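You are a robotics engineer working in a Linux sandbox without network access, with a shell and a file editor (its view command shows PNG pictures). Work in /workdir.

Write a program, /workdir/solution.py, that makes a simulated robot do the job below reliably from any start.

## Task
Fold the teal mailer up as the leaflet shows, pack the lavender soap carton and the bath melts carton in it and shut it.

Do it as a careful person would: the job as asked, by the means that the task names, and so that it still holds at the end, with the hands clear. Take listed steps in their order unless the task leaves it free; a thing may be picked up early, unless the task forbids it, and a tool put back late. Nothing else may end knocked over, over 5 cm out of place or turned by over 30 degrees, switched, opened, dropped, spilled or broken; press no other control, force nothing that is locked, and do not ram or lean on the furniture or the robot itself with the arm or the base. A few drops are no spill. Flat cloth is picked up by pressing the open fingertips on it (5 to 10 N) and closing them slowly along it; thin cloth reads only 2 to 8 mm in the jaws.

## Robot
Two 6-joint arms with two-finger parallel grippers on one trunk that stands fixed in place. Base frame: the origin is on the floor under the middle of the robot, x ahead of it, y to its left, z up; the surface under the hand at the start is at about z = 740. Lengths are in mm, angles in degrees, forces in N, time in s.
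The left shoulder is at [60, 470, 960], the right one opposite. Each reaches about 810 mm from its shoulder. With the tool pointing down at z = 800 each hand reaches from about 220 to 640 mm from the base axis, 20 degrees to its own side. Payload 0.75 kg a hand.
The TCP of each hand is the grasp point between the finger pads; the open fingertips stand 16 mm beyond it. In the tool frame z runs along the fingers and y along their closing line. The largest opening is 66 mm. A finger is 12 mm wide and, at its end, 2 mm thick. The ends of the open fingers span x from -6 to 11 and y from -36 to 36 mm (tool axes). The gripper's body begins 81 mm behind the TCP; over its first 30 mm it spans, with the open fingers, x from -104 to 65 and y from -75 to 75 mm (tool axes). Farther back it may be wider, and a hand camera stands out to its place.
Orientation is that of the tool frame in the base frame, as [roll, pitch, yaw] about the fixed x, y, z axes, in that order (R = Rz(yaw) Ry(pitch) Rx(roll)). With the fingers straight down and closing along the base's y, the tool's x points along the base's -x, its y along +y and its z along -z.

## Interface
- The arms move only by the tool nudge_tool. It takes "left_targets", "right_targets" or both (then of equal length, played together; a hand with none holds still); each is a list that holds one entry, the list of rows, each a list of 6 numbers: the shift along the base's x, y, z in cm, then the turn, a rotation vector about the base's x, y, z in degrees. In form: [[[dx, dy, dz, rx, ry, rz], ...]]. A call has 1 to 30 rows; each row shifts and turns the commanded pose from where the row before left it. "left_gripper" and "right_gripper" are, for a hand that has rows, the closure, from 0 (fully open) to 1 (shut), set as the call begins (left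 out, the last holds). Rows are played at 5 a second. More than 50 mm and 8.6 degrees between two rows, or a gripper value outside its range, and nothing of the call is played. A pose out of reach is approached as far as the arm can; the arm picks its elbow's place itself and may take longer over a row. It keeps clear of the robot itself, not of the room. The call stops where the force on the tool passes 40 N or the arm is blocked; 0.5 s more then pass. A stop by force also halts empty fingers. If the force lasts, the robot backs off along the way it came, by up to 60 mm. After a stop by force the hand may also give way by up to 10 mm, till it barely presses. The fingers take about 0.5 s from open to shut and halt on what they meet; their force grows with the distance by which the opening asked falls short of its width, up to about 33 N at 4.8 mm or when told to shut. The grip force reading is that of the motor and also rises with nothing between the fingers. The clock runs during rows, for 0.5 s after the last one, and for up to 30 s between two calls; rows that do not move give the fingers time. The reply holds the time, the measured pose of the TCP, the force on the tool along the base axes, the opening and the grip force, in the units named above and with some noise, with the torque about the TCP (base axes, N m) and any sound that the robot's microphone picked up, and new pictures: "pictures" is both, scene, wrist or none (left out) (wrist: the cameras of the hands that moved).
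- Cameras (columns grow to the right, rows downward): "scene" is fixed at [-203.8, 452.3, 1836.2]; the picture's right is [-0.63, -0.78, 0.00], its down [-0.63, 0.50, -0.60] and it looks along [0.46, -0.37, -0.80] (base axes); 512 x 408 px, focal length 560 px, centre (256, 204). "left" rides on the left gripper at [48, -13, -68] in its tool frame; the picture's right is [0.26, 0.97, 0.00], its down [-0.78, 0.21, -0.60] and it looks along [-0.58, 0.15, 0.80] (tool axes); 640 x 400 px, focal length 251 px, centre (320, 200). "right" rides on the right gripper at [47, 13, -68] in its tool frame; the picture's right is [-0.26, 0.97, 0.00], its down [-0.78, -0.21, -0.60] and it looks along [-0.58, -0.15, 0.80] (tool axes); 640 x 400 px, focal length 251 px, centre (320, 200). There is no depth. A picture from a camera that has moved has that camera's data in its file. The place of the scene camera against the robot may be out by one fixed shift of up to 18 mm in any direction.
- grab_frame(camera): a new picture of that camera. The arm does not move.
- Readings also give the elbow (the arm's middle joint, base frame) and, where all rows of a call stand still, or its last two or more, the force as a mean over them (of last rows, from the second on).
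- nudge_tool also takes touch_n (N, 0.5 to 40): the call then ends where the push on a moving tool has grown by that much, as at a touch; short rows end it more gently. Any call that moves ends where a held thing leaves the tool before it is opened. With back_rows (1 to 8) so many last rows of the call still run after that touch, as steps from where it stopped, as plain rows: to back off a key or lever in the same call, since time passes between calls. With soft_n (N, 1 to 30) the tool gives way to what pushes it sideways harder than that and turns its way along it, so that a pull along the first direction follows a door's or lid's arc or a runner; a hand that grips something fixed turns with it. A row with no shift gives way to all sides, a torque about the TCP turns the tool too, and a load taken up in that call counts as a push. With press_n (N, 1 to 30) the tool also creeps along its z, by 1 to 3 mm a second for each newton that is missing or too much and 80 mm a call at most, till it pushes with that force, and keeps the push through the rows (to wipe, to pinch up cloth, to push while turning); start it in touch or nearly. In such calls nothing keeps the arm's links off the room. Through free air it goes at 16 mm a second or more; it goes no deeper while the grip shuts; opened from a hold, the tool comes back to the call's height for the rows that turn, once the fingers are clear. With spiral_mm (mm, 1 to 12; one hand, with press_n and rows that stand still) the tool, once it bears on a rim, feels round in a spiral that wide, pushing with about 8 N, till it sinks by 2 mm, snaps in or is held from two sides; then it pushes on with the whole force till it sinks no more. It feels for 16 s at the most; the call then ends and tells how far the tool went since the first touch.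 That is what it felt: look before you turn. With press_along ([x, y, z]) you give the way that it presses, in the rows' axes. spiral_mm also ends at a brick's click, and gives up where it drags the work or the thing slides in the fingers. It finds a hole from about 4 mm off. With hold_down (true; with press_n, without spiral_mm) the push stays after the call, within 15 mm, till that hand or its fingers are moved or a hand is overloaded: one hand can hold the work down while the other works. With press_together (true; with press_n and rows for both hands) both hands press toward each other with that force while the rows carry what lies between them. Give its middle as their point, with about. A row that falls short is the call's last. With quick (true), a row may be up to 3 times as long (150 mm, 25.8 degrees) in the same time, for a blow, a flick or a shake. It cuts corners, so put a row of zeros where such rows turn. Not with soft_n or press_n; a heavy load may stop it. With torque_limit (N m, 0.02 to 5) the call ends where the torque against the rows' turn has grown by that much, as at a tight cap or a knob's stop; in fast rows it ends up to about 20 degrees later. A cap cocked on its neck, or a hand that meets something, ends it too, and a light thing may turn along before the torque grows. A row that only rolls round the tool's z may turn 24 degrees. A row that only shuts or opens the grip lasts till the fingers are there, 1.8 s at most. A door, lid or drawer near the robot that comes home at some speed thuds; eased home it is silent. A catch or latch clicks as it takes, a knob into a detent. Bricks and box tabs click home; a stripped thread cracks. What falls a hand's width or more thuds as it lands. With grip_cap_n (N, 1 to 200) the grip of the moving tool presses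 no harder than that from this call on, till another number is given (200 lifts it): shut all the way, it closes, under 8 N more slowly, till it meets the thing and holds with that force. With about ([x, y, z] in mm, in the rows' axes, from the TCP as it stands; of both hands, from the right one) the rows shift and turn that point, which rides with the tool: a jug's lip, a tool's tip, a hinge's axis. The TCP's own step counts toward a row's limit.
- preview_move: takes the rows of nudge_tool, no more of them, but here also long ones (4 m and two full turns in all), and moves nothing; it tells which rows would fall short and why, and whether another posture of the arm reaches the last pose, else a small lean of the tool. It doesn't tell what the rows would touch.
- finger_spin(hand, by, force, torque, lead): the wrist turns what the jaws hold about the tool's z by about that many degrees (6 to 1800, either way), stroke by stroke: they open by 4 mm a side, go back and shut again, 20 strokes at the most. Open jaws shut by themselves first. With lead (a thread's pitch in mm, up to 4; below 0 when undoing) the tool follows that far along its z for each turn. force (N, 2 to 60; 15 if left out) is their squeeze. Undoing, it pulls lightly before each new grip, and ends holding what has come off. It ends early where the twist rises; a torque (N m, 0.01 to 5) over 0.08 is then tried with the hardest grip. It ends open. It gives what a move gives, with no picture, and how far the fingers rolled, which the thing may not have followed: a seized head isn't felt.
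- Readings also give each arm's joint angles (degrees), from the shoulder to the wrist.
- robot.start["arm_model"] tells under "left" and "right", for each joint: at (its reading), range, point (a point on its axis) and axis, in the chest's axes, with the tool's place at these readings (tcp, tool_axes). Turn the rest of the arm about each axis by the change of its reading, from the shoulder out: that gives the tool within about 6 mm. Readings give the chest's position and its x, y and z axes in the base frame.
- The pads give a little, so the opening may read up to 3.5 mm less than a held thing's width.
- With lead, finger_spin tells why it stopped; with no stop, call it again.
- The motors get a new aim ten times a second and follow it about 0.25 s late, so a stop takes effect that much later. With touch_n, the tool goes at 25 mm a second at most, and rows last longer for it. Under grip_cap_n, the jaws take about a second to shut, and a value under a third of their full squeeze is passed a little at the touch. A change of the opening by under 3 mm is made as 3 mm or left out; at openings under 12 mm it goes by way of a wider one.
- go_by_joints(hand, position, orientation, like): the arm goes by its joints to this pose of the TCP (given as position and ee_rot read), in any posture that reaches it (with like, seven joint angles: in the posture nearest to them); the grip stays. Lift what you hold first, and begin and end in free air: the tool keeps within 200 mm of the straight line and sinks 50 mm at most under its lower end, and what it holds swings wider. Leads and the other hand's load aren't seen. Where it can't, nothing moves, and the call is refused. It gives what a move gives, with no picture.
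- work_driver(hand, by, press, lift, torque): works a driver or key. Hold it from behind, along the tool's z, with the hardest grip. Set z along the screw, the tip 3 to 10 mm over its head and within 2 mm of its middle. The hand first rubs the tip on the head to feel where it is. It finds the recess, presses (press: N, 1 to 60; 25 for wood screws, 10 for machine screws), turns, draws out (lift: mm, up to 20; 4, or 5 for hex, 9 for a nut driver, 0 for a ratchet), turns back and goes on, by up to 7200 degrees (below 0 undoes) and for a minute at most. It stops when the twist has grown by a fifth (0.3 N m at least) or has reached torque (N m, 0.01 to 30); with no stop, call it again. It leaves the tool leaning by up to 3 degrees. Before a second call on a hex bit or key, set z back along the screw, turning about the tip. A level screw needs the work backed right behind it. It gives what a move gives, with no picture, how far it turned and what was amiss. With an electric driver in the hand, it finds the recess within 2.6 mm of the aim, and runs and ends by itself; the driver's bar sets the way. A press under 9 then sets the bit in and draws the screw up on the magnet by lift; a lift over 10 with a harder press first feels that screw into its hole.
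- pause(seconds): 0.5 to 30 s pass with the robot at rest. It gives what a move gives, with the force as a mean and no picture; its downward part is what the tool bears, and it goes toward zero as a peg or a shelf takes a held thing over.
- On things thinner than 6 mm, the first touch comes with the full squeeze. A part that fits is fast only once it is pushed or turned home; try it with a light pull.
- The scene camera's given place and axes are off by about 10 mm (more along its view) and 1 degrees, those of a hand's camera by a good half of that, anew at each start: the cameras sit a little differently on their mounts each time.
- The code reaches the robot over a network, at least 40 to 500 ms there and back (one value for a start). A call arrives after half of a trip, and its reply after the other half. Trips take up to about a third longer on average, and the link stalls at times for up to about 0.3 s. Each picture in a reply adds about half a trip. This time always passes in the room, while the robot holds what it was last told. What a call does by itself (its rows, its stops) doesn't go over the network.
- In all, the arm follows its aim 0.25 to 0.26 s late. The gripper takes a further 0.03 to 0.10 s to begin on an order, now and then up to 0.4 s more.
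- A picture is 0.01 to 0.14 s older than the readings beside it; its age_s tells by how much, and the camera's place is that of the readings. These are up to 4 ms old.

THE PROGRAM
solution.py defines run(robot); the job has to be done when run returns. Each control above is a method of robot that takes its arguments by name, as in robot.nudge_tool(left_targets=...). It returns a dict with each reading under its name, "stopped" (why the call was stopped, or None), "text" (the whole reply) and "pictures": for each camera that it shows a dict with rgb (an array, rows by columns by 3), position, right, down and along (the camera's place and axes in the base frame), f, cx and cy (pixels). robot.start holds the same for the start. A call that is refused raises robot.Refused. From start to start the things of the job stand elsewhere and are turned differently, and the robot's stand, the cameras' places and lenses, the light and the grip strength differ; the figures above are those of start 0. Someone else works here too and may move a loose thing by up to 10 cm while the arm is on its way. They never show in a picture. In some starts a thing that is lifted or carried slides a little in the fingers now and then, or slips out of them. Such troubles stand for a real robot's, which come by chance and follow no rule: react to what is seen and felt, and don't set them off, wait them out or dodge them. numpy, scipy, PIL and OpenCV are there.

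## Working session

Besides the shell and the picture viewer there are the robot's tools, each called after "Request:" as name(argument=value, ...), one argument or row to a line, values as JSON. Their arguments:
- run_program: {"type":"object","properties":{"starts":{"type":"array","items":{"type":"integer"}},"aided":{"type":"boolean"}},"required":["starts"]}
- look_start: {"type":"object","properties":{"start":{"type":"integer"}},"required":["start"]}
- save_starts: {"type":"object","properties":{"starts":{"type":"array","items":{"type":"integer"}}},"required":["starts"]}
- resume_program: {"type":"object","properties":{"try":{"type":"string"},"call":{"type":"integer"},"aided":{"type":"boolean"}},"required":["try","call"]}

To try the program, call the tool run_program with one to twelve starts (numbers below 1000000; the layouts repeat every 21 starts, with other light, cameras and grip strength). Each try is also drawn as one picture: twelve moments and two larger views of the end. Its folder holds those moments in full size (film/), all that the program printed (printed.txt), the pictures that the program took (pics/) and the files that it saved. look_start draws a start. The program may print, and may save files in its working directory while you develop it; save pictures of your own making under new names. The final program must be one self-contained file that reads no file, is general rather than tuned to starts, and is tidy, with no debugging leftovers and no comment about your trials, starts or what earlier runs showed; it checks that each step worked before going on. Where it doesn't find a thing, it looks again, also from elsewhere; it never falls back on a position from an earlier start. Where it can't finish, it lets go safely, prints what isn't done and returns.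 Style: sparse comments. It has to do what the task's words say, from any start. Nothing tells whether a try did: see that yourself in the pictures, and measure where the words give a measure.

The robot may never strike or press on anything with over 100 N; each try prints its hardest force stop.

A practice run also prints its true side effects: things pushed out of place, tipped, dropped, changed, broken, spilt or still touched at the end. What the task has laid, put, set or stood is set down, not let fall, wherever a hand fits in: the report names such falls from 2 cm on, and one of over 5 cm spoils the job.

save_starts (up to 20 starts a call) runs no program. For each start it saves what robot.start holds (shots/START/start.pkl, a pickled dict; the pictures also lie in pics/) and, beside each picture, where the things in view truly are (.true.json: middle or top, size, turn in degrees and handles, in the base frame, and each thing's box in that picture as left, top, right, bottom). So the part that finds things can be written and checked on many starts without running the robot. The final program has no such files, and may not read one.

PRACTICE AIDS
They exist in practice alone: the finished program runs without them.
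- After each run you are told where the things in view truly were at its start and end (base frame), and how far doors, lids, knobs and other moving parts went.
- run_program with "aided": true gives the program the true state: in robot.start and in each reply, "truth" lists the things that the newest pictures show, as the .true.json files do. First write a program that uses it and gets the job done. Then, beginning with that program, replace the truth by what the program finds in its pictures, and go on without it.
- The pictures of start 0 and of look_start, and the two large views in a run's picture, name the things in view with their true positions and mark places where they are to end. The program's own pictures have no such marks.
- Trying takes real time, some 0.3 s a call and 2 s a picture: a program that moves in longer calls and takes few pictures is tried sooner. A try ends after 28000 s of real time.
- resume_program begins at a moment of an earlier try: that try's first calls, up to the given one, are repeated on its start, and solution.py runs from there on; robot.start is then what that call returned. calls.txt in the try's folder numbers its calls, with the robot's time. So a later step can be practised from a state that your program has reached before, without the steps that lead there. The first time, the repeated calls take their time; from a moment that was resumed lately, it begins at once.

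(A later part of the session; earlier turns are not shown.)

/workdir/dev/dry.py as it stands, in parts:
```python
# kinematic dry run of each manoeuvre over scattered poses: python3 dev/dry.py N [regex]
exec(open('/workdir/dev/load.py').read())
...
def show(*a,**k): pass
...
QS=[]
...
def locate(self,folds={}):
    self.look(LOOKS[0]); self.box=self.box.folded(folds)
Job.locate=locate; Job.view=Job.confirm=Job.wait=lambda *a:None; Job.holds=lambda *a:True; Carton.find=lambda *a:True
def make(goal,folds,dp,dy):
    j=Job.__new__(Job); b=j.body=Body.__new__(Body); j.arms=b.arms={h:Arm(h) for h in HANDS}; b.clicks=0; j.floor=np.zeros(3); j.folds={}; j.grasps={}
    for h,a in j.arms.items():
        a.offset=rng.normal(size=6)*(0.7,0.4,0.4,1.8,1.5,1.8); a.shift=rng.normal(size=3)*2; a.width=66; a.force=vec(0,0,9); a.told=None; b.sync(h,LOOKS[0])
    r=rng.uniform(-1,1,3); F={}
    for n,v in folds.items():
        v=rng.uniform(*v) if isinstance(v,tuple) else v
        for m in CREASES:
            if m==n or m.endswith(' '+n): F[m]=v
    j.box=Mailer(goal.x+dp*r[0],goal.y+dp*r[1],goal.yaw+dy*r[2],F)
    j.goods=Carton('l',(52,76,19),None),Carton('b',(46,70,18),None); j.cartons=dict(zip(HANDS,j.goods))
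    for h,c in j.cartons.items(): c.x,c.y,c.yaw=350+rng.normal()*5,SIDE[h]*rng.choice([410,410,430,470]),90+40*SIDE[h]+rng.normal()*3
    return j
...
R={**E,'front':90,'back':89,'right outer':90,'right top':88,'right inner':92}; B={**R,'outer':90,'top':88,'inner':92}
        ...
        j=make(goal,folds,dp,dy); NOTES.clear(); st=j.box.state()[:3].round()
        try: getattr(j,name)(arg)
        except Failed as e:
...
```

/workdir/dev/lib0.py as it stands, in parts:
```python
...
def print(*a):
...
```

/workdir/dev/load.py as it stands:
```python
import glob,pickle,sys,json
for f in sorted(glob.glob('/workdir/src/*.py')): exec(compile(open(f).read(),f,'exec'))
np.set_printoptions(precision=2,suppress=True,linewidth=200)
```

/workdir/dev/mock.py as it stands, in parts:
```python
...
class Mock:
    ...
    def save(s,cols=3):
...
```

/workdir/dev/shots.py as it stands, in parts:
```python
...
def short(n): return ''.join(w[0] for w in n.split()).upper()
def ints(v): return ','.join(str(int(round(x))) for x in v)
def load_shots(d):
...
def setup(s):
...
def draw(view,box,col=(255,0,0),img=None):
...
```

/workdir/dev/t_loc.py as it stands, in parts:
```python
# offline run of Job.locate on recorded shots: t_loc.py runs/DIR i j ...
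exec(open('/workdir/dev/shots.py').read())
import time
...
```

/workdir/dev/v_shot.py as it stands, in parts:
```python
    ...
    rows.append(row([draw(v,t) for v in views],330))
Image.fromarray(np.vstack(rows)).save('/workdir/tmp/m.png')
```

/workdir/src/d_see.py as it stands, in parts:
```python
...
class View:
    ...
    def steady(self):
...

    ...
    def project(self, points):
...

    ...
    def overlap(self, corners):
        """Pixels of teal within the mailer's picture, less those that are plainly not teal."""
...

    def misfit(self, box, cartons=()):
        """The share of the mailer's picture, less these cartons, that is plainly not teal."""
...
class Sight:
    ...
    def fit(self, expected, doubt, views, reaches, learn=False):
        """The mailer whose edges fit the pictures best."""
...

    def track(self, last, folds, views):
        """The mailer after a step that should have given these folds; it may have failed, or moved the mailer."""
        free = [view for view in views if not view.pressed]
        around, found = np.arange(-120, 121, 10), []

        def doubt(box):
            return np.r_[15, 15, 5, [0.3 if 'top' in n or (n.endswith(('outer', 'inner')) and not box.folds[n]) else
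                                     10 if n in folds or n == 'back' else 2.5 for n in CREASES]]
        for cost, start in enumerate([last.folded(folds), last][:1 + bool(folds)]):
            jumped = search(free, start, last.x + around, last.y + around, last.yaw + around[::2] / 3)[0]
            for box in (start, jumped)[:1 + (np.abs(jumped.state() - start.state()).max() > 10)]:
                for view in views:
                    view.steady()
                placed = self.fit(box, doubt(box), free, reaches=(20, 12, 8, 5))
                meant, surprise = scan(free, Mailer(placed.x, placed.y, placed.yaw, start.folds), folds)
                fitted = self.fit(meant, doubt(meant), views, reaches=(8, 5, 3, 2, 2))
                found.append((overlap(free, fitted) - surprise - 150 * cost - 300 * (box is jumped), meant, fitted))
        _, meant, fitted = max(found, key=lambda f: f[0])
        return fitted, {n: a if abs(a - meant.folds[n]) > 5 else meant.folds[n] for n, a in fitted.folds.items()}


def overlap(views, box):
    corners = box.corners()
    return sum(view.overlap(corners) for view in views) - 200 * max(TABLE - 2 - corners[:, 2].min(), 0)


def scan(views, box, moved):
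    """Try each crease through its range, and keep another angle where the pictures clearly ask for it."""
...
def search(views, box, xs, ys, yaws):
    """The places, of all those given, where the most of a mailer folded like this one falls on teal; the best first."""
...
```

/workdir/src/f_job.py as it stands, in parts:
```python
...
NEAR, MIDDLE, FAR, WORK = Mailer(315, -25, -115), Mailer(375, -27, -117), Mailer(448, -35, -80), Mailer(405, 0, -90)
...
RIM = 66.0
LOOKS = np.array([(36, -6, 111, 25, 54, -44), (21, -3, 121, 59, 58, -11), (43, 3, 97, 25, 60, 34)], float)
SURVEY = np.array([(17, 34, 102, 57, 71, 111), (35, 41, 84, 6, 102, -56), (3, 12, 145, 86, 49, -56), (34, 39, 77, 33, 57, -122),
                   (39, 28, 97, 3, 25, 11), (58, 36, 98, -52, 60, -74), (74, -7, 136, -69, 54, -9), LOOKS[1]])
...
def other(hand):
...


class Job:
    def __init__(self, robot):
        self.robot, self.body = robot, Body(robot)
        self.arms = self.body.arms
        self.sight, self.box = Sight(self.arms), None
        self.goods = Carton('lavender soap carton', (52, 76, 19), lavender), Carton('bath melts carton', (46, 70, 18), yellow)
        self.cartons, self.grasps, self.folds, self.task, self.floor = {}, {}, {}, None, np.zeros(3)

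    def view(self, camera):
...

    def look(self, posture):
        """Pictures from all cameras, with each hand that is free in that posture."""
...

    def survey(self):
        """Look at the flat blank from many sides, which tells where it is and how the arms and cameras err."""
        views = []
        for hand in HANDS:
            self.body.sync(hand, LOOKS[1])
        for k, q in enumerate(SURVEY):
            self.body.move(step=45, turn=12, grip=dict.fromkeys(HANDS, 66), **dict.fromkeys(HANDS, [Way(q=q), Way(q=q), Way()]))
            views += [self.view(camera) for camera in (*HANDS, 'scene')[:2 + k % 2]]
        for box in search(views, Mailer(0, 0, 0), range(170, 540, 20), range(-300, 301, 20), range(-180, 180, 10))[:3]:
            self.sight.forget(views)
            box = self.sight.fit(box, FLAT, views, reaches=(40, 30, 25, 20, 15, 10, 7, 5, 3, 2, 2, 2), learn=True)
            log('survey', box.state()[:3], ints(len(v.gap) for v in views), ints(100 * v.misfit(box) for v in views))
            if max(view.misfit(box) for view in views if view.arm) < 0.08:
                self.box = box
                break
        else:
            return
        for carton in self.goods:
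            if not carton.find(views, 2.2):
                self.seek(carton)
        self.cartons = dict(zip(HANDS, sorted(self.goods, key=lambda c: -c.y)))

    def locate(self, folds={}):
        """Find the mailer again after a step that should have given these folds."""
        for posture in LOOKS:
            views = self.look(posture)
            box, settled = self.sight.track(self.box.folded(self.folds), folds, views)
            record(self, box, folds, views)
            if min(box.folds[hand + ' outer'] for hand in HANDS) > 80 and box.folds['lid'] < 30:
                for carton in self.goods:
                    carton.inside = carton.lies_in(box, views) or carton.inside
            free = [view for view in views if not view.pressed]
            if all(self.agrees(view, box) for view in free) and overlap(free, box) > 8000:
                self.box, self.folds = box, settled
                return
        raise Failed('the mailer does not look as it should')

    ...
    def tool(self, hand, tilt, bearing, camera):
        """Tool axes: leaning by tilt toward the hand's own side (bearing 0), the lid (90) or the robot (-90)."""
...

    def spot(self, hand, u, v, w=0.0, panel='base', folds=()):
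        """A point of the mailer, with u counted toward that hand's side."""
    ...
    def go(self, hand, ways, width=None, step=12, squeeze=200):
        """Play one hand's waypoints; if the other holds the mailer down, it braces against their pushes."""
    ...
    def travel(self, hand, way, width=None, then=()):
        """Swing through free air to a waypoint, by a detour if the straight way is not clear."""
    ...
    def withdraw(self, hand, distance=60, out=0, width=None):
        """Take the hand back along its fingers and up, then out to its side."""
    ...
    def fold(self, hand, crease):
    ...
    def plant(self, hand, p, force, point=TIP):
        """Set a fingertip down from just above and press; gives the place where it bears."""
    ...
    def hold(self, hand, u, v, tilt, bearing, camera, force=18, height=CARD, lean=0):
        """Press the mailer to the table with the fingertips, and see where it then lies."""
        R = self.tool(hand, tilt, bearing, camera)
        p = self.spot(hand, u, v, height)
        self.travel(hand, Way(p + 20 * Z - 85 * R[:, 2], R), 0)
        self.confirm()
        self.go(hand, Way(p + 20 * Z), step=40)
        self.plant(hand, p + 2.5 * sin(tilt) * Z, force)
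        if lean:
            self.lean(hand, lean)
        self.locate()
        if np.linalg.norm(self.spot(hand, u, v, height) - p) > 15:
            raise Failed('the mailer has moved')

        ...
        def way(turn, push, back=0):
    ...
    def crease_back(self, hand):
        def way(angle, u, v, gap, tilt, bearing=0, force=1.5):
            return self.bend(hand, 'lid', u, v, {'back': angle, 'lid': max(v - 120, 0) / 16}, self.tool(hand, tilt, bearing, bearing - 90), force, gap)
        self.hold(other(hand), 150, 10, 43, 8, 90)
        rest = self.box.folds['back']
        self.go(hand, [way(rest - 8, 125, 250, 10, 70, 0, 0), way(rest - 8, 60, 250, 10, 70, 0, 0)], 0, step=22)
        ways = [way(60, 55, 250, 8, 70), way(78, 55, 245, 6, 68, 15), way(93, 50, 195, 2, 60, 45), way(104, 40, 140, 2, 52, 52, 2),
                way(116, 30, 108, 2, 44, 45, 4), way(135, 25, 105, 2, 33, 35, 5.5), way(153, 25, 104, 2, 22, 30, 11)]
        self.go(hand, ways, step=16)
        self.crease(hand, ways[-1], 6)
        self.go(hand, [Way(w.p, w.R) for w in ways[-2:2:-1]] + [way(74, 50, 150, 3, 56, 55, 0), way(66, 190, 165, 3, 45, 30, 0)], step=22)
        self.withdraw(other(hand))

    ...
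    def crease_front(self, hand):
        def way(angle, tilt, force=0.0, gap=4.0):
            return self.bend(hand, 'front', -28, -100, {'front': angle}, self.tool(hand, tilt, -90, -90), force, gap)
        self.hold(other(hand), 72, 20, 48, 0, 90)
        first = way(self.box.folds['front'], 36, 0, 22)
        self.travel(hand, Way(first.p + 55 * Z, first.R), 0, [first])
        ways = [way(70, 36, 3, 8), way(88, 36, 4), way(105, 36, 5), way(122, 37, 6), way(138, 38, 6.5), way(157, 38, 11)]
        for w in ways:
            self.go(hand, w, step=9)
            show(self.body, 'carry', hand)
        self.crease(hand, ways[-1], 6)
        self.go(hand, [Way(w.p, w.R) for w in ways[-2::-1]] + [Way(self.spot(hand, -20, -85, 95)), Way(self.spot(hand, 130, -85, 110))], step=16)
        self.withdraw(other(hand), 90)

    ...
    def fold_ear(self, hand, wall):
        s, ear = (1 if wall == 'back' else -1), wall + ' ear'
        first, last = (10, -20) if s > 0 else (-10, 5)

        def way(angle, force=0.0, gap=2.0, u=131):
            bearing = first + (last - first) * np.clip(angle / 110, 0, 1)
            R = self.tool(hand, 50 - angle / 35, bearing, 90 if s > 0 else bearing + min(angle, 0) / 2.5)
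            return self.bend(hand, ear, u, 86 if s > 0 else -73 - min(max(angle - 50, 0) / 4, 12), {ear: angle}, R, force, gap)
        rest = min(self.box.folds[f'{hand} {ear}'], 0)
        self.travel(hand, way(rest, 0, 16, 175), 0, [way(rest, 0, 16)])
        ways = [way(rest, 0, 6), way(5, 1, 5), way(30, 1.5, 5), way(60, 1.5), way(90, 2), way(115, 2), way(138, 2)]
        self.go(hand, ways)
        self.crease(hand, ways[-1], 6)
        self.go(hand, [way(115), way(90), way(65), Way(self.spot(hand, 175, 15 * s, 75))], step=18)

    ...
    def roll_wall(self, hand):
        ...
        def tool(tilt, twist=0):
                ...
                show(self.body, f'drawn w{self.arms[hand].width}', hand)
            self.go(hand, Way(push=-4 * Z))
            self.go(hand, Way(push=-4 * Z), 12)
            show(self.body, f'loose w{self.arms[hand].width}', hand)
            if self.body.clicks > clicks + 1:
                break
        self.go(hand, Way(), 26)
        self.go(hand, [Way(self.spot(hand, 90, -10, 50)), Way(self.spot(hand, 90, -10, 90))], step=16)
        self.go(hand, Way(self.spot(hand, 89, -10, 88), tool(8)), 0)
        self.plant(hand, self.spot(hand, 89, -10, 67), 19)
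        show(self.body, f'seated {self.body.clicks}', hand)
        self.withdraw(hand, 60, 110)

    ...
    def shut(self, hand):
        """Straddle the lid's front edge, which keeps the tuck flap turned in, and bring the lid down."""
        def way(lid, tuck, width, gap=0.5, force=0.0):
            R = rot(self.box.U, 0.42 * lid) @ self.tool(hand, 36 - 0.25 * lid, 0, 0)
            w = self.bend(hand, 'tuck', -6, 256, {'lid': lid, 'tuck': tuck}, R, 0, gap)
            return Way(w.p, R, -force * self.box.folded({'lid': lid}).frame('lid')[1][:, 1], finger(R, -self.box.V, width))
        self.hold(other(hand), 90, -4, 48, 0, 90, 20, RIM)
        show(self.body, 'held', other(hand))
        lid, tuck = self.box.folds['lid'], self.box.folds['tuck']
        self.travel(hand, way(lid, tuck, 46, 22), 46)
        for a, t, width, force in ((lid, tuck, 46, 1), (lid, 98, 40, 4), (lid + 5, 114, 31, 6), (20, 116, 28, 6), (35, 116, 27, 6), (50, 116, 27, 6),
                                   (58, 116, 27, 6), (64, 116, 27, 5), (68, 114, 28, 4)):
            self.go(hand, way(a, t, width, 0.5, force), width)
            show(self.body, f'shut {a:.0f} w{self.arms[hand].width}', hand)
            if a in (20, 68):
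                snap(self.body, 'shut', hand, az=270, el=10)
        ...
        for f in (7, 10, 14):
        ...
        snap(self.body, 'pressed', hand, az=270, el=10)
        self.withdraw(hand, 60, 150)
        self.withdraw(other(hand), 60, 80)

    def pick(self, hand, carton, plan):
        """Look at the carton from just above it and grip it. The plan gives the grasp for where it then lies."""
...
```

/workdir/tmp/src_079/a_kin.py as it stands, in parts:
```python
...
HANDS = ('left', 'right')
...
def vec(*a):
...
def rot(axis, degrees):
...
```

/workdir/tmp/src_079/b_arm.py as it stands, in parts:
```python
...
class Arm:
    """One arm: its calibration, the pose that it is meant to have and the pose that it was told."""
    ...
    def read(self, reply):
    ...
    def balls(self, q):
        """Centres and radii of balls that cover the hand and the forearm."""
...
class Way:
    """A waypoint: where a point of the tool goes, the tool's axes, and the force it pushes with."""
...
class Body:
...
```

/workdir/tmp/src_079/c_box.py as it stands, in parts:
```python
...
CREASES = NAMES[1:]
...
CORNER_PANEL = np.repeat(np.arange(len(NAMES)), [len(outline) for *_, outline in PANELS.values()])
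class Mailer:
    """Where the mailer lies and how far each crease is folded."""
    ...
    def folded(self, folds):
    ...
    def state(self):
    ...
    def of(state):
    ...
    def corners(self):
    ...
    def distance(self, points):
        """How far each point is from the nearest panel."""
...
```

```bash
cd /workdir; cut -c1-170 runs/084_start1/log.txt
```

```text
survey [370.5 123.4 -86.8] 93,50,101,8,216,189,114,106,229,191,125,76,61,16,169,266,302,218,270,267 0,0,1,0,0,0,0,0,0,0,0,0,0,1,0,0,0,0,0,0
gauge [-4.5 -0.6  0.2] [ -0.6  -0.    0.1   1.9   1.1  -1.7   0.    1.3   0.2   1.6   0.2   5.    0.    0.3   0.1   0.9   0.3  -0.4  -2.4   1.6  -0.9   0.3  -0.3  -0.7  -
   0.5   1.   -0. ]
   loc 0 [ 0.   0.8 -0.1] 75 mis 0,0,0 
#37 78s == find the mailer and the cartons  | 375,124 -87.0   
CK 37
STICK 48 0 90 16 14.49 [-0.3 -0.1 -0.1 -0.3] 741.0
STICK 48 0 90 20 19.76 [-0.4 -0.2 -0.3 -0.4] 742.0
STICK 48 0 90 25 20.62 [-0.9 -1.  -0.9 -1. ] 762.0
   pull 3 [ 2.1 -1.2 -9.4] [0.  0.4 1.1] 743.0
   pull 6 [ 0.7 -0.3 -9.8] [0.1 0.6 2.2] 744.0
   pull 10 [-0.2  2.2 -9.9] [0.8 0.1 4.2] 745.0
   pull 15 [ -2.4   3.6 -11.6] [ 1.4 -0.3  6.7] 747.0
   pull 20 [ -1.5   5.4 -12.5] [ 3.3 -1.4 11.9] 750.0
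   after 773.0
   loc 1 [ 0.1 -0.2 -0.4] 69 mis 0,0,1 
STICK 42 0 90 16 15.37 [-0.4 -0.4 -0.1 -0.3] 742.0
STICK 42 0 90 20 18.81 [-0.2 -0.2 -0.1 -0.1] 742.0
STICK 42 0 90 25 27.7 [-0.7 -0.4 -0.4 -0.4] 741.0
STICK 42 0 90 31 35.59 [-0.4 -0.2 -0.  -0. ] 741.0
STICK 27 -18 90 16 15.88 [-0.4 -0.5 -0.3 -0.4] 741.0
STICK 27 -18 90 20 16.31 [-0.4 -0.1 -0.  -0.3] 741.0
STICK 27 -18 90 25 26.72 [-0.3 -0.2  0.1 -0.1] 742.0
STICK 27 -18 90 31 28.36 [-0.8 -0.9 -0.8 -0.8] 742.0
   ! 199 stopped in row 3 (left hand): the force on the tool passed its limit at 44 N (the readings are from after the stop); the commanded pose is now the measured one
fail stopped in row 3 (left hand): the force on the tool passed its limit at 44 N (the readings are from after the stop); the commanded pose is now the measured one
   loc 2 [ 0.4  0.4 -0.4] 70 mis 0,0,0 
   ! 217 stopped in row 3 (left hand): the force on the tool passed its limit at 46 N (the readings are from after the stop); the commanded pose is now the measured one
fail stopped in row 3 (left hand): the force on the tool passed its limit at 46 N (the readings are from after the stop); the commanded pose is now the measured one
   loc 3 [ 0.3 -0.5 -0.1] 69 mis 0,0,1 
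   ! 234 stopped in row 1 (left hand): the force on the tool passed its limit at 44 N (the readings are from after the stop); the commanded pose is now the measured one
fail stopped in row 1 (left hand): the force on the tool passed its limit at 44 N (the readings are from after the stop); the commanded pose is now the measured one
   loc 4 [-0.   0.3 -0.1] 69 mis 0,0,0 
   ! 251 stopped in row 1 (left hand): the force on the tool passed its limit at 42 N (the readings are from after the stop); the commanded pose is now the measured one
fail stopped in row 1 (left hand): the force on the tool passed its limit at 42 N (the readings are from after the stop); the commanded pose is now the measured one
   loc 5 [0.5 0.2 0.2] 69 mis 0,0,0 
STICK 48 0 180 16 17.35 [-0.3 -0.3 -0.2 -0.3] 742.0
STICK 48 0 180 20 22.42 [-0.3 -0.1 -0.4 -0.4] 742.0
STICK 48 0 180 25 26.14 [-0.4 -0.1 -0.2 -0.3] 742.0
   ! 301 stopped in row 9 (left hand): the force on the tool passed its limit at 43 N (the readings are from after the stop); the commanded pose is now the measured one
fail stopped in row 9 (left hand): the force on the tool passed its limit at 43 N (the readings are from after the stop); the commanded pose is now the measured one
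   loc 6 [ 0.4  0.8 -0.1] 70 mis 0,0,0 
STICK 8 0 90 16 16.14 [-0.1 -0.1 -0.2 -0.2] 742.0
STICK 8 0 90 20 20.43 [-0.1 -0.1 -0.1 -0.2] 742.0
STICK 8 0 90 25 23.85 [-0.1 -0.3 -0.2 -0.1] 742.0
STICK 8 0 90 31 28.79 [-0.3 -0.4 -0.5 -0.5] 742.0
```

```bash
cd /workdir && grep -B3 -A2 "has moved" runs/081_start2/log.txt runs/081_start6/log.txt | cut -c1-190; python3 - <<'E'
exec(open('/workdir/dev/shots.py').read())
ims=[]
for d,n in (('runs/081_start2',307),('runs/081_start6',216)):
    S=load_shots(d); i=[k for k,s in enumerate(S) if s['n']==n][0]; s=S[i]; sight,views=setup(s)
    files=sorted(glob.glob(f'{d}/pics/*_scene.png'),key=lambda f:int(os.path.basename(f).split('_')[0]))
    f=files[files.index(s['views'][2]['file'])+1]
    rgb=np.array(Image.open(f).convert('RGB')); v=sight.view({**s['views'][2]['pic'],'rgb':rgb}); v.raw=rgb
    box=Mailer.of(s['fit']); print(f,v.misfit(box),views[2].misfit(box))
    ims+=[draw(v,box),np.dstack([(v.kind*127+127).astype('u1')]*3)]
Image.fromarray(np.hstack([cv2.resize(i[100:340,130:380],None,fx=1.5,fy=1.5) for i in ims])).save('tmp/m.png')
E
```

```text
runs/081_start2/log.txt-   loc 15 [24.2  0.6  6.3] 84 mis 3,5,1 F=4 B=75 LBE=5 RT=125(-0) RFE=45(0) RBE=30(-14)
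runs/081_start2/log.txt-#307 596s == moved  | 413,-36 -92.0  RBE=-14 
runs/081_start2/log.txt-   loc 16 [ 2.2 -1.7 -0.3] 53 mis 0,0 F=21(22) B=69(70) LBE=5(-15) RFE=45(0) RBE=-5(-14)
runs/081_start2/log.txt:TROUBLE raise the front wall Failed('the mailer has moved')
runs/081_start2/log.txt-   loc 17 [ 0.6 -1.3  0.3] 93 mis 0,1,0 F=22 LBE=-16 RO=-0(0) RT=125(-0) RFE=-0(0) RBE=-14(-14) RW=-1(-0)
runs/081_start2/log.txt-#324 622s == raise the front wall  | 413,-33 -93.0  RBE=-14 
--
runs/081_start6/log.txt-   loc 11 [18.1 -3.2  4.4] 94 mis 2,3,2 F=1 B=76 RFE=50(0) RBE=29(-15) RW=15(-0)
runs/081_start6/log.txt-#216 427s == moved  | 417,-41 -92.0  RBE=-15 
runs/081_start6/log.txt-   loc 12 [ 1.1 -1.4 -0.2] 56 mis 1,1 F=22(23) B=71(72) LBE=-6(-15) RFE=50(0) RBE=4(-15) RW=5(-0)
runs/081_start6/log.txt:TROUBLE raise the front wall Failed('the mailer has moved')
runs/081_start6/log.txt-   loc 13 [ 1.4 -0.3 -0.4] 101 mis 1,0,0 F=23 LBE=-16 RFE=50(0) RBE=-16(-15) RW=-0(-0)
runs/081_start6/log.txt-#232 450s == raise the front wall  | 416,-37 -92.0  RBE=-15 
runs/081_start2/pics/340_scene.png 0.011583011583011582 0.010752688172043012
runs/081_start6/pics/249_scene.png 0.026737967914438502 0.023809523809523808
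```

View /workdir/tmp/m.png

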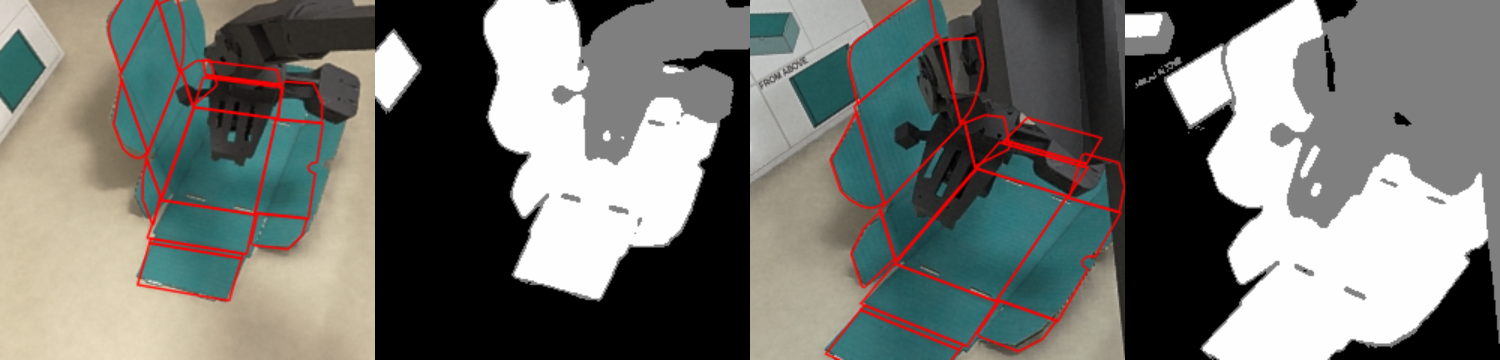

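```bash
cd /workdir && cat dev/t_track.py; cat > tmp/t1.py <<'E'
exec(open('/workdir/dev/shots.py').read())
for d,i in (('runs/081_start2',15),('runs/081_start6',11)):
    S=load_shots(d); s=S[i]; sight,views=setup(s); last=Mailer.of(s['last']); T=Mailer.of(s['truth'])
    print('last',last.state()-T.state()); around=np.arange(-120,121,10)
    print('truth overlap',overlap(views,T),'fit',overlap(views,Mailer.of(s['fit'])))
    for b in search(views,last,last.x+around,last.y+around,last.yaw+around[::2]/3)[:3]: print('  search',(b.state()-T.state())[:3],overlap(views,b))
E
python3 tmp/t1.py; grep -h "   loc" runs/081_start*/log.txt | awk '{gsub(/[\[\]]/," "); if ($3*$3+$4*$4>12 || $5*$5>2.5) print}' | cut -c1-150
```

```text
exec(open('/workdir/dev/shots.py').read())
import time
for d in sys.argv[1:]:
    S=load_shots(d); meant=Mailer(0,0,0); print(d)
    for i,s in enumerate(S[:36]):
        sight,views=setup(s); t0=time.time()
        meant,box,sd=sight.track(Mailer(*s['last'][:3],meant.folds),s['folds'],views)
        meant=meant.folded({n:a for n,a in box.folds.items() if abs(a-meant.folds[n])>5})
        d=box.state()-s['truth']
        h=[box.at(*a)[2]-TABLE for a in ((77,255,0,'tuck'),(225,0,0,'right inner'),(-225,0,0,'left inner'))]
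        print(i,s['tag'][:14],'H' if any(v.pressed for v in views) else '-',int(views[1].q[0]) if not views[1].pressed else int(views[0].q[0]),np.round(d[:3],1),np.round(sd[:2].max(),1),ints(100*v.misfit(box) for v in views if not v.pressed),'h',ints(h),' '.join(f"{short(n)}{'' if n in s['seen'] else '?'}={box.folds[n]:.0f}({x:.0f})" for n,x,e in zip(CREASES,s['truth'][3:],sd[3:]) if abs(x-box.folds[n])>4.5),f'{time.time()-t0:.0f}s')
last [35.85  3.51 12.36 -0.11  0.17  0.36  5.17 -0.17 -0.17 -0.16 -0.36  4.82 -0.15  4.9  -5.03 -5.03 -0.29 -1.06  5.12]
truth overlap 79084.0 fit 84124.0
  search [25.85  3.51  5.69] 75028.0
  search [45.85  3.51 39.03] 51176.0
last [30.72  1.46 11.36  4.47  0.98 -0.13  4.9  -0.06  0.02  0.02 -0.43  3.79 -0.07  0.01 -0.   -0.   -0.11  0.17  5.13]
truth overlap 89112.0 fit 94192.0
  search [40.72 -8.54 11.36] 76936.0
  search [50.72 11.46 44.7 ] 50940.0
   loc 38   -8.7 107.9 103.7  14 mis 76,3,59 F=55(89) L=-5(91) T=32(89) LO=60(90) LFE=22(90) LW=132(88) RO=5(90) RW=32(100)
   loc 39    27.6   12.5 -202.8  24 mis 28,3,20 L=65(91) T=68(89) RW=-38(100)
   loc 40    33.6    9.2 -215.4  13 mis 30,20,12 L=33(91) T=81 RO=74(90)
   loc 15  24.2  0.6  6.3  84 mis 3,5,1 F=4 B=75 LBE=5 RT=125(-0) RFE=45(0) RBE=30(-14)
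   loc 32   3.3 -1.1  0.9  32 mis 1,0 
   loc 33   4.1 -2.   1.   32 mis 1,0 LT=4 LI=15
   loc 34   4.4 -2.8  0.8  28 mis 1,0 LO=43(44) LT=9(1) LW=-4
   loc 35   3.2 -1.5  0.9  50 mis 0,1,0 LO=89(90) LT=90(87) LI=90(92) LFE=82(90) RW=2(1)
   loc 41   2.2 -2.7  0.6  16 mis 2,0 
   loc 11  18.1 -3.2  4.4  94 mis 2,3,2 F=1 B=76 RFE=50(0) RBE=29(-15) RW=15(-0)
```

```bash
cd /workdir && grep -h -A2 "dragged" runs/081_start[1246]/log.txt | grep -v "^--" | cut -c1-130 | awk '/dragged/{a=$0} /== moved/{print a, "->", $6,$7}' | sed 's/^#//' | head -40
```

```text
98 181s dragged l:e-4,-2,1 F-2,4,4 r:e-2,-3,0 F3,5,7 | 323,-15 -111.0    -> 324,-14 -111.0
218 432s dragged l:e-4,-1,0 F4,2,8 r:e9,-10,-2 F-3,0,1 | 422,-38 -90.0  LBE=-16  -> 423,-38 -90.0
240 465s dragged l:e-5,-4,0 F4,1,8 r:e5,-4,0 F-5,-1,7 | 444,-40 -80.0    -> 445,-39 -81.0
326 612s dragged l:e-3,3,0 F3,-4,8 r:e-4,0,0 F5,-2,9 | 410,-1 -89.0    -> 411,-1 -89.0
113 214s dragged l:e5,4,1 F-6,5,6 r:e-4,-1,0 F4,-1,9 | 351,-55 -11.0    -> 351,-54 -11.0
137 253s dragged l:e6,3,0 F-5,3,7 r:e-4,-1,0 F5,0,9 | 313,-14 -55.0    -> 312,-14 -55.0
160 290s dragged l:e4,2,0 F-4,4,7 r:e-2,-1,0 F4,0,8 | 291,-4 -103.0    -> 291,-4 -102.0
183 325s dragged l:e5,0,0 F-4,3,8 r:e2,-4,0 F1,5,8 | 318,-25 -113.0    -> 317,-25 -113.0
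300 587s dragged l:e-4,0,0 F6,1,9 r:e-3,-6,-3 F-8,-3,5 | 412,-36 -92.0  LBE=-16  -> 413,-36 -92.0
341 649s dragged l:e-8,-5,0 F1,2,3 r:e7,-5,0 F-6,-3,9 | 443,-35 -80.0    -> 442,-34 -81.0
422 798s dragged l:e0,5,0 F2,-5,8 r:e-5,2,0 F4,-1,6 | 409,3 -89.0    -> 409,2 -89.0
93 176s dragged l:e2,5,-1 F-5,2,8 r:e-7,1,0 F5,1,6 | 369,-86 9.0    -> 371,-85 9.0
114 210s dragged l:e4,2,-1 F-6,3,9 r:e0,0,0 F6,-2,8 | 348,-53 -29.0    -> 347,-53 -29.0
136 245s dragged l:e1,1,0 F-3,5,7 r:e-4,0,0 F5,1,8 | 286,-13 -78.0    -> 286,-13 -78.0
159 280s dragged l:e4,1,0 F-4,5,6 r:e-1,-1,0 F6,3,10 | 312,-33 -110.0    -> 312,-32 -109.0
278 529s dragged l:e-3,-1,0 F4,1,9 r:e5,-5,0 F-7,-2,9 | 429,-42 -87.0  LBE=-14  -> 429,-41 -88.0
300 562s dragged l:e-4,-1,0 F3,3,11 r:e2,-3,0 F-7,-2,11 | 445,-41 -81.0    -> 446,-41 -81.0
382 706s dragged l:e-1,3,0 F2,-3,9 r:e-1,2,0 F5,-2,8 | 411,-6 -89.0    -> 411,-6 -89.0
92 168s dragged l:e-1,2,-1 F3,-5,8 r:e0,2,0 F-3,-5,9 | 316,-31 -116.0    -> 316,-31 -116.0
209 418s dragged l:e-3,1,0 F5,0,10 r:e2,-7,-3 F-5,-2,3 | 418,-41 -91.0  LBE=-15  -> 417,-41 -92.0
248 475s dragged l:e-4,-4,0 F2,4,8 r:e4,-5,0 F-6,-2,6 | 440,-42 -82.0    -> 440,-40 -83.0
331 620s dragged l:e0,2,0 F4,-4,8 r:e-2,0,0 F5,-2,8 | 408,-5 -90.0    -> 409,-5 -90.0
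```

```bash
cd /workdir && python3 - <<'E'
p='src/d_see.py'; s=open(p).read()
a=s.index("    def track(self"); b=s.index("def overlap(views, box)")
s=s[:a]+'''    def guesses(self, start, moved, views):
        """Fits that begin at this mailer and at the best place around it, each with its score and its surprise."""
        free, around = [view for view in views if not view.pressed], np.arange(-120, 121, 10)

        def doubt(box):
            return np.r_[15, 15, 5, [0.3 if 'top' in n or (n.endswith(('outer', 'inner')) and not box.folds[n]) else
                                     10 if n in moved or n == 'back' else 2.5 for n in CREASES]]
        jumped = search(free, start, start.x + around, start.y + around, start.yaw + around[::2] / 3)[0]
        for box in (start, jumped)[:1 + (np.abs(jumped.state() - start.state()).max() > 10)]:
            for view in views:
                view.steady()
            placed = self.fit(box, doubt(box), free, reaches=(20, 12, 8, 5))
            meant, surprise = scan(free, Mailer(placed.x, placed.y, placed.yaw, start.folds), moved)
            fitted = self.fit(meant, doubt(meant), views, reaches=(8, 5, 3, 2, 2))
            yield overlap(free, fitted) - surprise - 300 * (box is jumped), surprise, fitted

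    def track(self, last, folds, views):
        """The mailer after a step that should have given these folds; it may have failed, or moved the mailer."""
        hoped = last.folded(folds)
        found = list(self.guesses(hoped, folds, views))
        if folds:
            found += [(score - 150, surprise, box) for score, surprise, box in self.guesses(last, folds, views)]
        _, surprise, box = max(found, key=lambda f: f[0])
        if surprise > 400:
            for back in (box.folds['back'], box.folds['back'] - 8):
                found += self.guesses(Mailer(box.x, box.y, box.yaw, {**hoped.folds, 'back': back}), folds, views)
        return max(found, key=lambda f: f[0])[2]


'''+s[b:]
open(p,'w').write(s)
p='src/f_job.py'; s=open(p).read()
def rep(a,b,n=1):
    global s
    assert s.count(a)==n,(a,s.count(a))
    s=s.replace(a,b)
rep("""        for posture in LOOKS:
            views = self.look(posture)
            box, settled = self.sight.track(self.box.folded(self.folds), folds, views)
""","""        more = self.look(BACKWARD)[:2] if any('ear' in crease for crease in folds) else []
        for posture in LOOKS:
            views = self.look(posture) + more
            box = self.sight.track(self.box.folded(self.folds), folds, views)
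""")
rep("""                self.box, self.folds = box, settled
                return
""","""                self.box = box
                for crease, hoped in {'back': self.folds['back'], **folds}.items():
                    self.folds[crease] = hoped if abs(box.folds[crease] - hoped) < 5 else box.folds[crease]
                return
""")
rep("self.cartons, self.grasps, self.folds, self.task, self.floor = {}, {}, {}, None, np.zeros(3)",
    "self.cartons, self.grasps, self.task, self.floor = {}, {}, None, np.zeros(3)\n        self.folds = dict.fromkeys(CREASES, 0.0)")
rep("""            self.locate()
            show(self.body, '== moved')""","""            self.locate({} if flat else {'back': min(self.folds['back'], 73)})
            show(self.body, '== moved')""")
open(p,'w').write(s)
E
cat > dev/t_track.py <<'E'
# t_track.py runs/DIR[:i,j] ... : tracker on recorded shots; prints only the poor ones
exec(open('/workdir/dev/shots.py').read())
import time
for d in sys.argv[1:]:
    d,_,only=d.partition(':'); S=load_shots(d); print(d); t0=time.time()
    for i,s in enumerate(S):
        if only and str(i) not in only.split(','): continue
        sight,views=setup(s); box=sight.track(Mailer.of(s['last']),s['folds'],views); e=box.state()-s['truth']
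        bad=' '.join(f"{short(n)}{'' if n in s['seen'] else '?'}={box.folds[n]:.0f}({x:.0f})" for n,x in zip(CREASES,s['truth'][3:]) if abs(x-box.folds[n])>16)
        if only or bad or np.abs(e[:3]).max()>3: print(i,s['tag'][:24],'H' if any(v.pressed for v in views) else '-',np.round(e[:3],1),ints(100*v.misfit(box) for v in views if not v.pressed),bad)
    print(f'{time.time()-t0:.0f}s')
E
python3 dev/t_track.py runs/081_start2:15 runs/081_start6:11
python3 - <<'E'
exec(open('/workdir/dev/shots.py').read())
a=Arm('right'); a.width=66
for u,v,w,tilt,bear,cam in ((150,10,130,25,0,90),(165,0,140,20,0,100),(170,-5,150,15,0,110),(175,-10,150,20,0,120)):
    j=Job.__new__(Job); j.box=WORK.folded({'back':70,'front':88})
    try: q=a.posture(Way(j.spot('right',u,v,w),j.tool('right',tilt,bear,cam)))
    except Failed as e: print(e); continue
    c,r=a.balls(q); print(q.round(),[round((j.box.folded({'back':b}).distance(c)-r).min()) for b in (68,90)])
E
```

```text
runs/081_start2
15 raise the front wall - [ 0.2 -1.1 -0.7] 0,0,0 B?=68(88)
4s
runs/081_start6
11 raise the front wall - [ 0.6 -0.2 -0.4] 0,0,0 
4s
[  33.   21.  100.   28.   48. -164.] [92, 32]
[  34.   18.  101.   21.   52. -167.] [102, 50]
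[  36.   17.   99.   15.   56. -171.] [104, 63]
[ 34.  15. 104.  21.  52. 173.] [103, 75]
```

```bash
cd /workdir && cat > tmp/t2.py <<'E'
exec(open('/workdir/dev/shots.py').read())
S=load_shots('runs/081_start4'); sight,views=setup(S[24]); v=views[1]; a=v.arm; a.width=66
dark=cv2.erode((v.rgb.max(2)<95).astype('u1')*(v.kind==0),np.ones((3,3)))>0; dark[:130]=0
def sil(box):
    m=np.zeros((400,640),'u1'); px=np.clip(v.project(box.corners())[0],-3e4,3e4).astype('i4')
    for o in np.split(px,np.flatnonzero(np.diff(CORNER_PANEL))+1): cv2.fillPoly(m,[o],1)
    return (m>0)&~dark
j=Job.__new__(Job); j.box=B=WORK.folded({'back':70,'front':84,'right front ear':82,'right back ear':82}); ims=[]
for c in (None,(165,0,140,20,0,80),(150,10,150,10,0,80),(140,20,170,5,0,80),(150,0,170,15,40,90),(150,-10,160,10,0,60)):
    v.q=LOOKS[0] if c is None else a.posture(Way(j.spot('right',*c[:3]),j.tool('right',*c[3:]))); v.steady()
    cc,r=a.balls(v.q); m=sil(B)
    print(c,v.q.round(),[round((B.folded({'back':b}).distance(cc)-r).min()) for b in (68,90)],[[int((sil(B.folded({f'right {w} ear':x}))^m).sum()) for x in (-30,0,25,45)] for w in('front','back')])
    ims.append((m*120+sil(B.folded({'right front ear':-20,'right back ear':-10}))*100+dark*40).astype('u1')[::2,::2])
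Image.fromarray(np.vstack([np.hstack(ims[:3]),np.hstack(ims[3:])])).save('tmp/m.png')
E
python3 tmp/t2.py
```

```text
None [ 36.  -6. 111.  25.  54. -44.] [193, 140] [[269, 0, 0, 0], [1850, 1709, 931, 303]]
(165, 0, 140, 20, 0, 80) [  35.   18.  101.   19.   51. -147.] [86, 37] [[2216, 1840, 631, 0], [1356, 1762, 427, 0]]
(150, 10, 150, 10, 0, 80) [  39.   23.   88.    6.   62. -134.] [82, 29] [[1953, 1743, 784, 178], [2249, 2630, 459, 0]]
(140, 20, 170, 5, 0, 80) [  41.   27.   78.    2.   71. -129.] [89, 13] [[1552, 1492, 727, 231], [2249, 1911, 362, 0]]
(150, 0, 170, 15, 40, 90) [  37.   25.   82.   13.   74. -148.] [105, 37] [[1898, 1803, 879, 265], [0, 0, 0, 0]]
(150, -10, 160, 10, 0, 60) [  41.   20.   92.    6.   62. -112.] [94, 38] [[1905, 1476, 416, 0], [2749, 2834, 974, 0]]
```

```bash
cd /workdir && python3 - <<'E'
p='src/f_job.py'; s=open(p).read()
def rep(a,b,n=1):
    global s
    assert s.count(a)==n,(a,s.count(a))
    s=s.replace(a,b)
rep("SURVEY = np.array(","BACKWARD = vec(40, 21, 89, 6, 63, -126)\nSURVEY = np.array(")
rep("rest = min(self.box.folds[f'{hand} {ear}'], 0)","rest = min(self.fold(hand, ear), -20 if s > 0 else -38)")
rep("ways = [way(rest, 0, 6), way(5, 1, 5),","ways = [way(rest, 0, 6), way(rest / 2, 0.5, 5), way(5, 1, 5),")
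rep("self.hold(other(hand), 72, 20, 48, 0, 90)","self.hold(other(hand), 102, 22, 38, 0, 90)")
rep("self.travel(hand, Way(first.p + 55 * Z, first.R), 0, [first])","self.travel(hand, Way(first.p - 45 * first.R[:, 2], first.R), 0, [first])")
rep("self.hold(other(hand), 150, 10, 43, 8, 90)","self.hold(other(hand), 150, 10, 42, 8, 90)")
rep("self.hold(other(hand), 90, -4, 48, 0, 90, 20, RIM)","self.hold(other(hand), 90.5, -4, 41, 0, 90, 20, RIM)")
rep("""        self.withdraw(hand, 60, 150)
        self.withdraw(other(hand), 60, 80)
""","""        self.withdraw(other(hand), 60, 80)
        self.withdraw(hand, 60, 150)
""")
rep("""        self.go(hand, Way(self.spot(hand, 89, -10, 88), tool(8)), 0)
        self.plant(hand, self.spot(hand, 89, -10, 67), 19)
""","""        self.go(hand, Way(self.spot(hand, 89, -12, 88), rot(self.box.U, 14) @ self.tool(hand, -1, 0, 25)), 0)
        self.plant(hand, self.spot(hand, 89, -12, 68), 19)
""")
open(p,'w').write(s)
p='dev/dry.py'; s=open(p).read()
rep("j.folds={}","j.folds=dict.fromkeys(CREASES,0.)")
rep("    self.look(LOOKS[0]);","    if any('ear' in n for n in folds): self.look(BACKWARD)\n    self.look(LOOKS[0]);")
rep("        try: getattr(j,name)(arg)","        try: getattr(j,name)(arg); j.locate({'left front ear':82} if 'ears' in name else {})")
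open(p,'w').write(s)
E
python3 dev/dry.py 16 'crease|ears|side|shut'; python3 dev/t_loc.py runs/081_start4 24 25; python3 dev/t_track.py runs/081_start4 runs/081_start2 2>&1 | cut -c1-150
```

```text
2 crease_back right j6 166 j5 29 j2 65
24 fold the right ears in [-0.6   1.39 -0.19] 122 mis 1,1,0,1,1 RFE=-25(-25) RBE=84(83)
25 roll the right side wall [ 0.24  1.33 -0.07] 34 mis 2,0 RFE=82(-25)
runs/081_start4
9 raise the back wall - [-0.3  0.9 -0.4] 0,0,0 B?=38(7)
11 bend the front wall - [ 0.   0.7 -0.4] 0,0,0 F?=25(0)
19 crease the front wall - [ 1.1  0.8 -0.1] 1,1,0 RFE=-0(-25)
20 fold the left ears in - [ 0.7  1.  -0.1] 1,1,1 RFE=0(-25)
21 fold the left ears in H [ 1.1  0.5 -0.1] 1,0 RFE=0(-25)
22 fold the left ears in - [ 0.6  0.6 -0.2] 1,1,0 RFE=0(-25)
23 fold the right ears in H [ 1.9  1.1 -0.6] 0,0 RFE=-0(-25)
24 fold the right ears in - [-0.   1.1 -0.1] 0,1,0 RFE=82(-25)
25 roll the right side wall H [ 0.2  1.3 -0.1] 2,0 RFE=82(-25)
26 roll the right side wall H [0.4 1.  0.1] 3,0 RFE=82(-74)
27 roll the right side wall H [0.4 0.1 0.2] 2,0 RFE=82(-74)
28 roll the right side wall H [ 1.1 -0.4  0.4] 2,1 RFE=82(-74)
29 roll the right side wall - [1.5 0.7 0. ] 1,1,0 RFE=82(-74)
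30 roll the left side wall H [ 0.8  0.9 -0.3] 1,1 RFE=82(-74)
31 roll the left side wall H [ 0.7  0.6 -0.3] 1,0 RFE=82(-74)
32 roll the left side wall H [ 1.1  0.3 -0. ] 1,1 RFE=82(-74)
33 roll the left side wall - [1.  1.3 0.7] 1,2,0 RFE=82(-74)
34 pack the lavender soap c - [1.1 1.2 0.2] 3,4,0 RFE=82(-74)
35 pack the bath melts cart - [0.7 0.4 0.5] 11,12,11 RFE=82(-74)
36 fold in the tuck flap an H [1.1 0.9 0. ] 10,7 RFE=82(-74)
38 fold in the tuck flap an - [1.8 0.8 0.5] 11,17,9 RFE=82(-74)
39 fold in the tuck flap an H [1.2 0.4 0.4] 10,5 RFE=82(-74)
40 fold in the tuck flap an - [ 2.   1.3 -0.1] 14,18,9 RFE=82(-74)
41 shut the lid H [ 1.8  1.2 -0.1] 14,16 RFE=82(-74)
42 shut the lid - [ 0.4  0.9 -0.3] 1,7,3 RFE=82(-74)
49s
runs/081_start2
15 raise the front wall - [ 0.2 -1.1 -0.7] 0,0,0 B?=68(88)
16 raise the front wall H [ 2.  -1.6 -0.4] 0,0 RFE=45(0)
17 raise the front wall - [ 0.4 -1.3  0.3] 1,0,0 LBE?=-14(5) RT=125(-0) RFE=45(0)
29 roll the right side wall H [ 1.3 -0.8 -0.1] 1,0 RI?=16(-6)
32 roll the left side wall H [ 3.3 -1.1  0.9] 1,0 
33 roll the left side wall H [ 4.1 -2.   1. ] 1,0 
34 roll the left side wall H [ 4.4 -2.8  0.8] 1,0 
35 roll the left side wall - [ 3.2 -1.5  0.9] 0,1,0 
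36 pack the lavender soap c - [ 3.  -1.7  0.9] 4,3,5 
59sTraceback (most recent call last):
  File "/workdir/dev/dry.py", line 62, in <module>
    Q=np.array(QS); print(k,name,arg if isinstance(arg,str) else '','j6',round(np.abs(Q[:,5]).max()),'j5',round(Q[:,4].min()),'j2',round(Q[:,1].max()))
                                                                                      ~^^^^^
IndexError: too many indices for array: array is 1-dimensional, but 2 were indexed
```

```bash
cd /workdir && sed -i 's/    Q=np.array(QS); print/    Q=np.array(QS+[LOOKS[0]]); print/' dev/dry.py && python3 dev/dry.py 16 'crease_f|ears|side|shut'
```

```text
5 crease_front right j6 44 j5 54 j2 -6
      16 crease_front:406 hold:203 travel:139 [438. -29. -79.] the left arm cannot reach [430. 127. 830.]
7 fold_ears left j6 164 j5 17 j2 57
8 fold_ears right j6 164 j5 17 j2 59
9 fold_side right j6 171 j5 14 j2 55
10 fold_side left j6 170 j5 11 j2 45
11 fold_side right j6 167 j5 21 j2 59
12 fold_side left j6 166 j5 19 j2 46
21 shut left j6 174 j5 26 j2 44
      5 shut:644 hold:203 travel:139 [400.  11. -93.] the right arm cannot reach [ 388. -134.  890.]
```

```bash
cd /workdir && cat > tmp/t3.py <<'E'
import sys; sys.argv=['x','0','none']
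exec(open('/workdir/dev/dry.py').read())
def clear(j,q):
    c,r=j.arms['left'].balls(q['left']); d,s=j.arms['right'].balls(q['right'])
    return (np.linalg.norm(c[:,None]-d,axis=2)-r[:,None]-s).min()
_m=Body.plan; CL=[]
def plan2(self,paths,step,turn):
    r=_m(self,paths,step,turn)
    for k in range(len(next(iter(r.values())))):
        q={h:r[h][k][0] if h in r else self.arms[h].aim for h in HANDS}; CL.append(clear(J,q))
    return r
Body.plan=plan2
_h=Job.hold
def trial(name,hand,goal,folds,dp,dy,opts):
    global J
    for o in opts:
        Job.hold=lambda self,h,*a,**k:(_h(self,h,*o),RM.append((self.box.distance(self.arms[h].balls(self.arms[h].aim)[0][[2,3,4,7,8,9,10,11,12,13]])-self.arms[h].balls(self.arms[h].aim)[1][[2,3,4,7,8,9,10,11,12,13]]).min()))
        CL.clear(); QS.clear(); bad=0; RM=[]
        for i in range(10):
            J=make(goal,folds,dp,dy)
            try: getattr(J,name)(hand)
            except Failed: bad+=1
        print(o,'bad',bad,'hands',round(min(CL+[99])),'box',round(min(RM+[99])),'j6',round(np.abs(np.array(QS+[LOOKS[0]])[:,5]).max()))
trial('crease_front','right',FAR,{'back':(66,80),'front':(45,55)},14,7,[(72,20,48,0,90),(72,20,42,0,85),(102,22,42,0,80),(102,22,40,0,75),(105,22,42,-8,80),(105,20,42,8,85)])
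trial('shut','left',WORK,{**B,'tuck':72,'wing':97},15,7,[(90,-4,48,0,90,20,66),(90.5,-4,42,0,84,20,66),(90.5,-4,41,0,80,20,66),(90.5,-4,41,6,86,20,66)])
E
python3 tmp/t3.py
```

```text
(72, 20, 48, 0, 90) bad 0 hands 26 box -5 j6 157
(72, 20, 42, 0, 85) bad 8 hands 11 box -5 j6 174
(102, 22, 42, 0, 80) bad 7 hands 36 box 16 j6 176
(102, 22, 40, 0, 75) bad 10 hands 99 box 99 j6 44
(105, 22, 42, -8, 80) bad 0 hands 32 box 16 j6 175
(105, 20, 42, 8, 85) bad 4 hands 50 box 16 j6 173
(90, -4, 48, 0, 90, 20, 66) bad 0 hands 42 box 25 j6 159
(90.5, -4, 42, 0, 84, 20, 66) bad 7 hands 33 box 17 j6 174
(90.5, -4, 41, 0, 80, 20, 66) bad 10 hands 99 box 99 j6 44
(90.5, -4, 41, 6, 86, 20, 66) bad 6 hands 33 box 14 j6 173
```

```bash
cd /workdir && sed -i '/^trial(/d' tmp/t3.py && cat >> tmp/t3.py <<'E'
trial('crease_front','right',FAR,{'back':(66,80),'front':(45,55)},14,7,[(102,22,42,0,90),(102,22,40,0,100),(102,22,38,0,105),(102,22,41,-6,92),(102,22,41,0,96)])
trial('shut','left',WORK,{**B,'tuck':72,'wing':97},15,7,[(90.5,-4,42,0,90,20,66),(90.5,-4,41,0,96,20,66),(90.5,-4,41,-6,90,20,66)])
E
python3 tmp/t3.py
```

```text
(102, 22, 42, 0, 90) bad 0 hands 44 box 16 j6 169
(102, 22, 40, 0, 100) bad 0 hands 50 box 14 j6 168
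(102, 22, 38, 0, 105) bad 0 hands 46 box 10 j6 173
(102, 22, 41, -6, 92) bad 0 hands 39 box 17 j6 168
(102, 22, 41, 0, 96) bad 0 hands 48 box 16 j6 170
(90.5, -4, 42, 0, 90, 20, 66) bad 1 hands 31 box 18 j6 173
(90.5, -4, 41, 0, 96, 20, 66) bad 0 hands 27 box 17 j6 170
(90.5, -4, 41, -6, 90, 20, 66) bad 0 hands 25 box 18 j6 175
```

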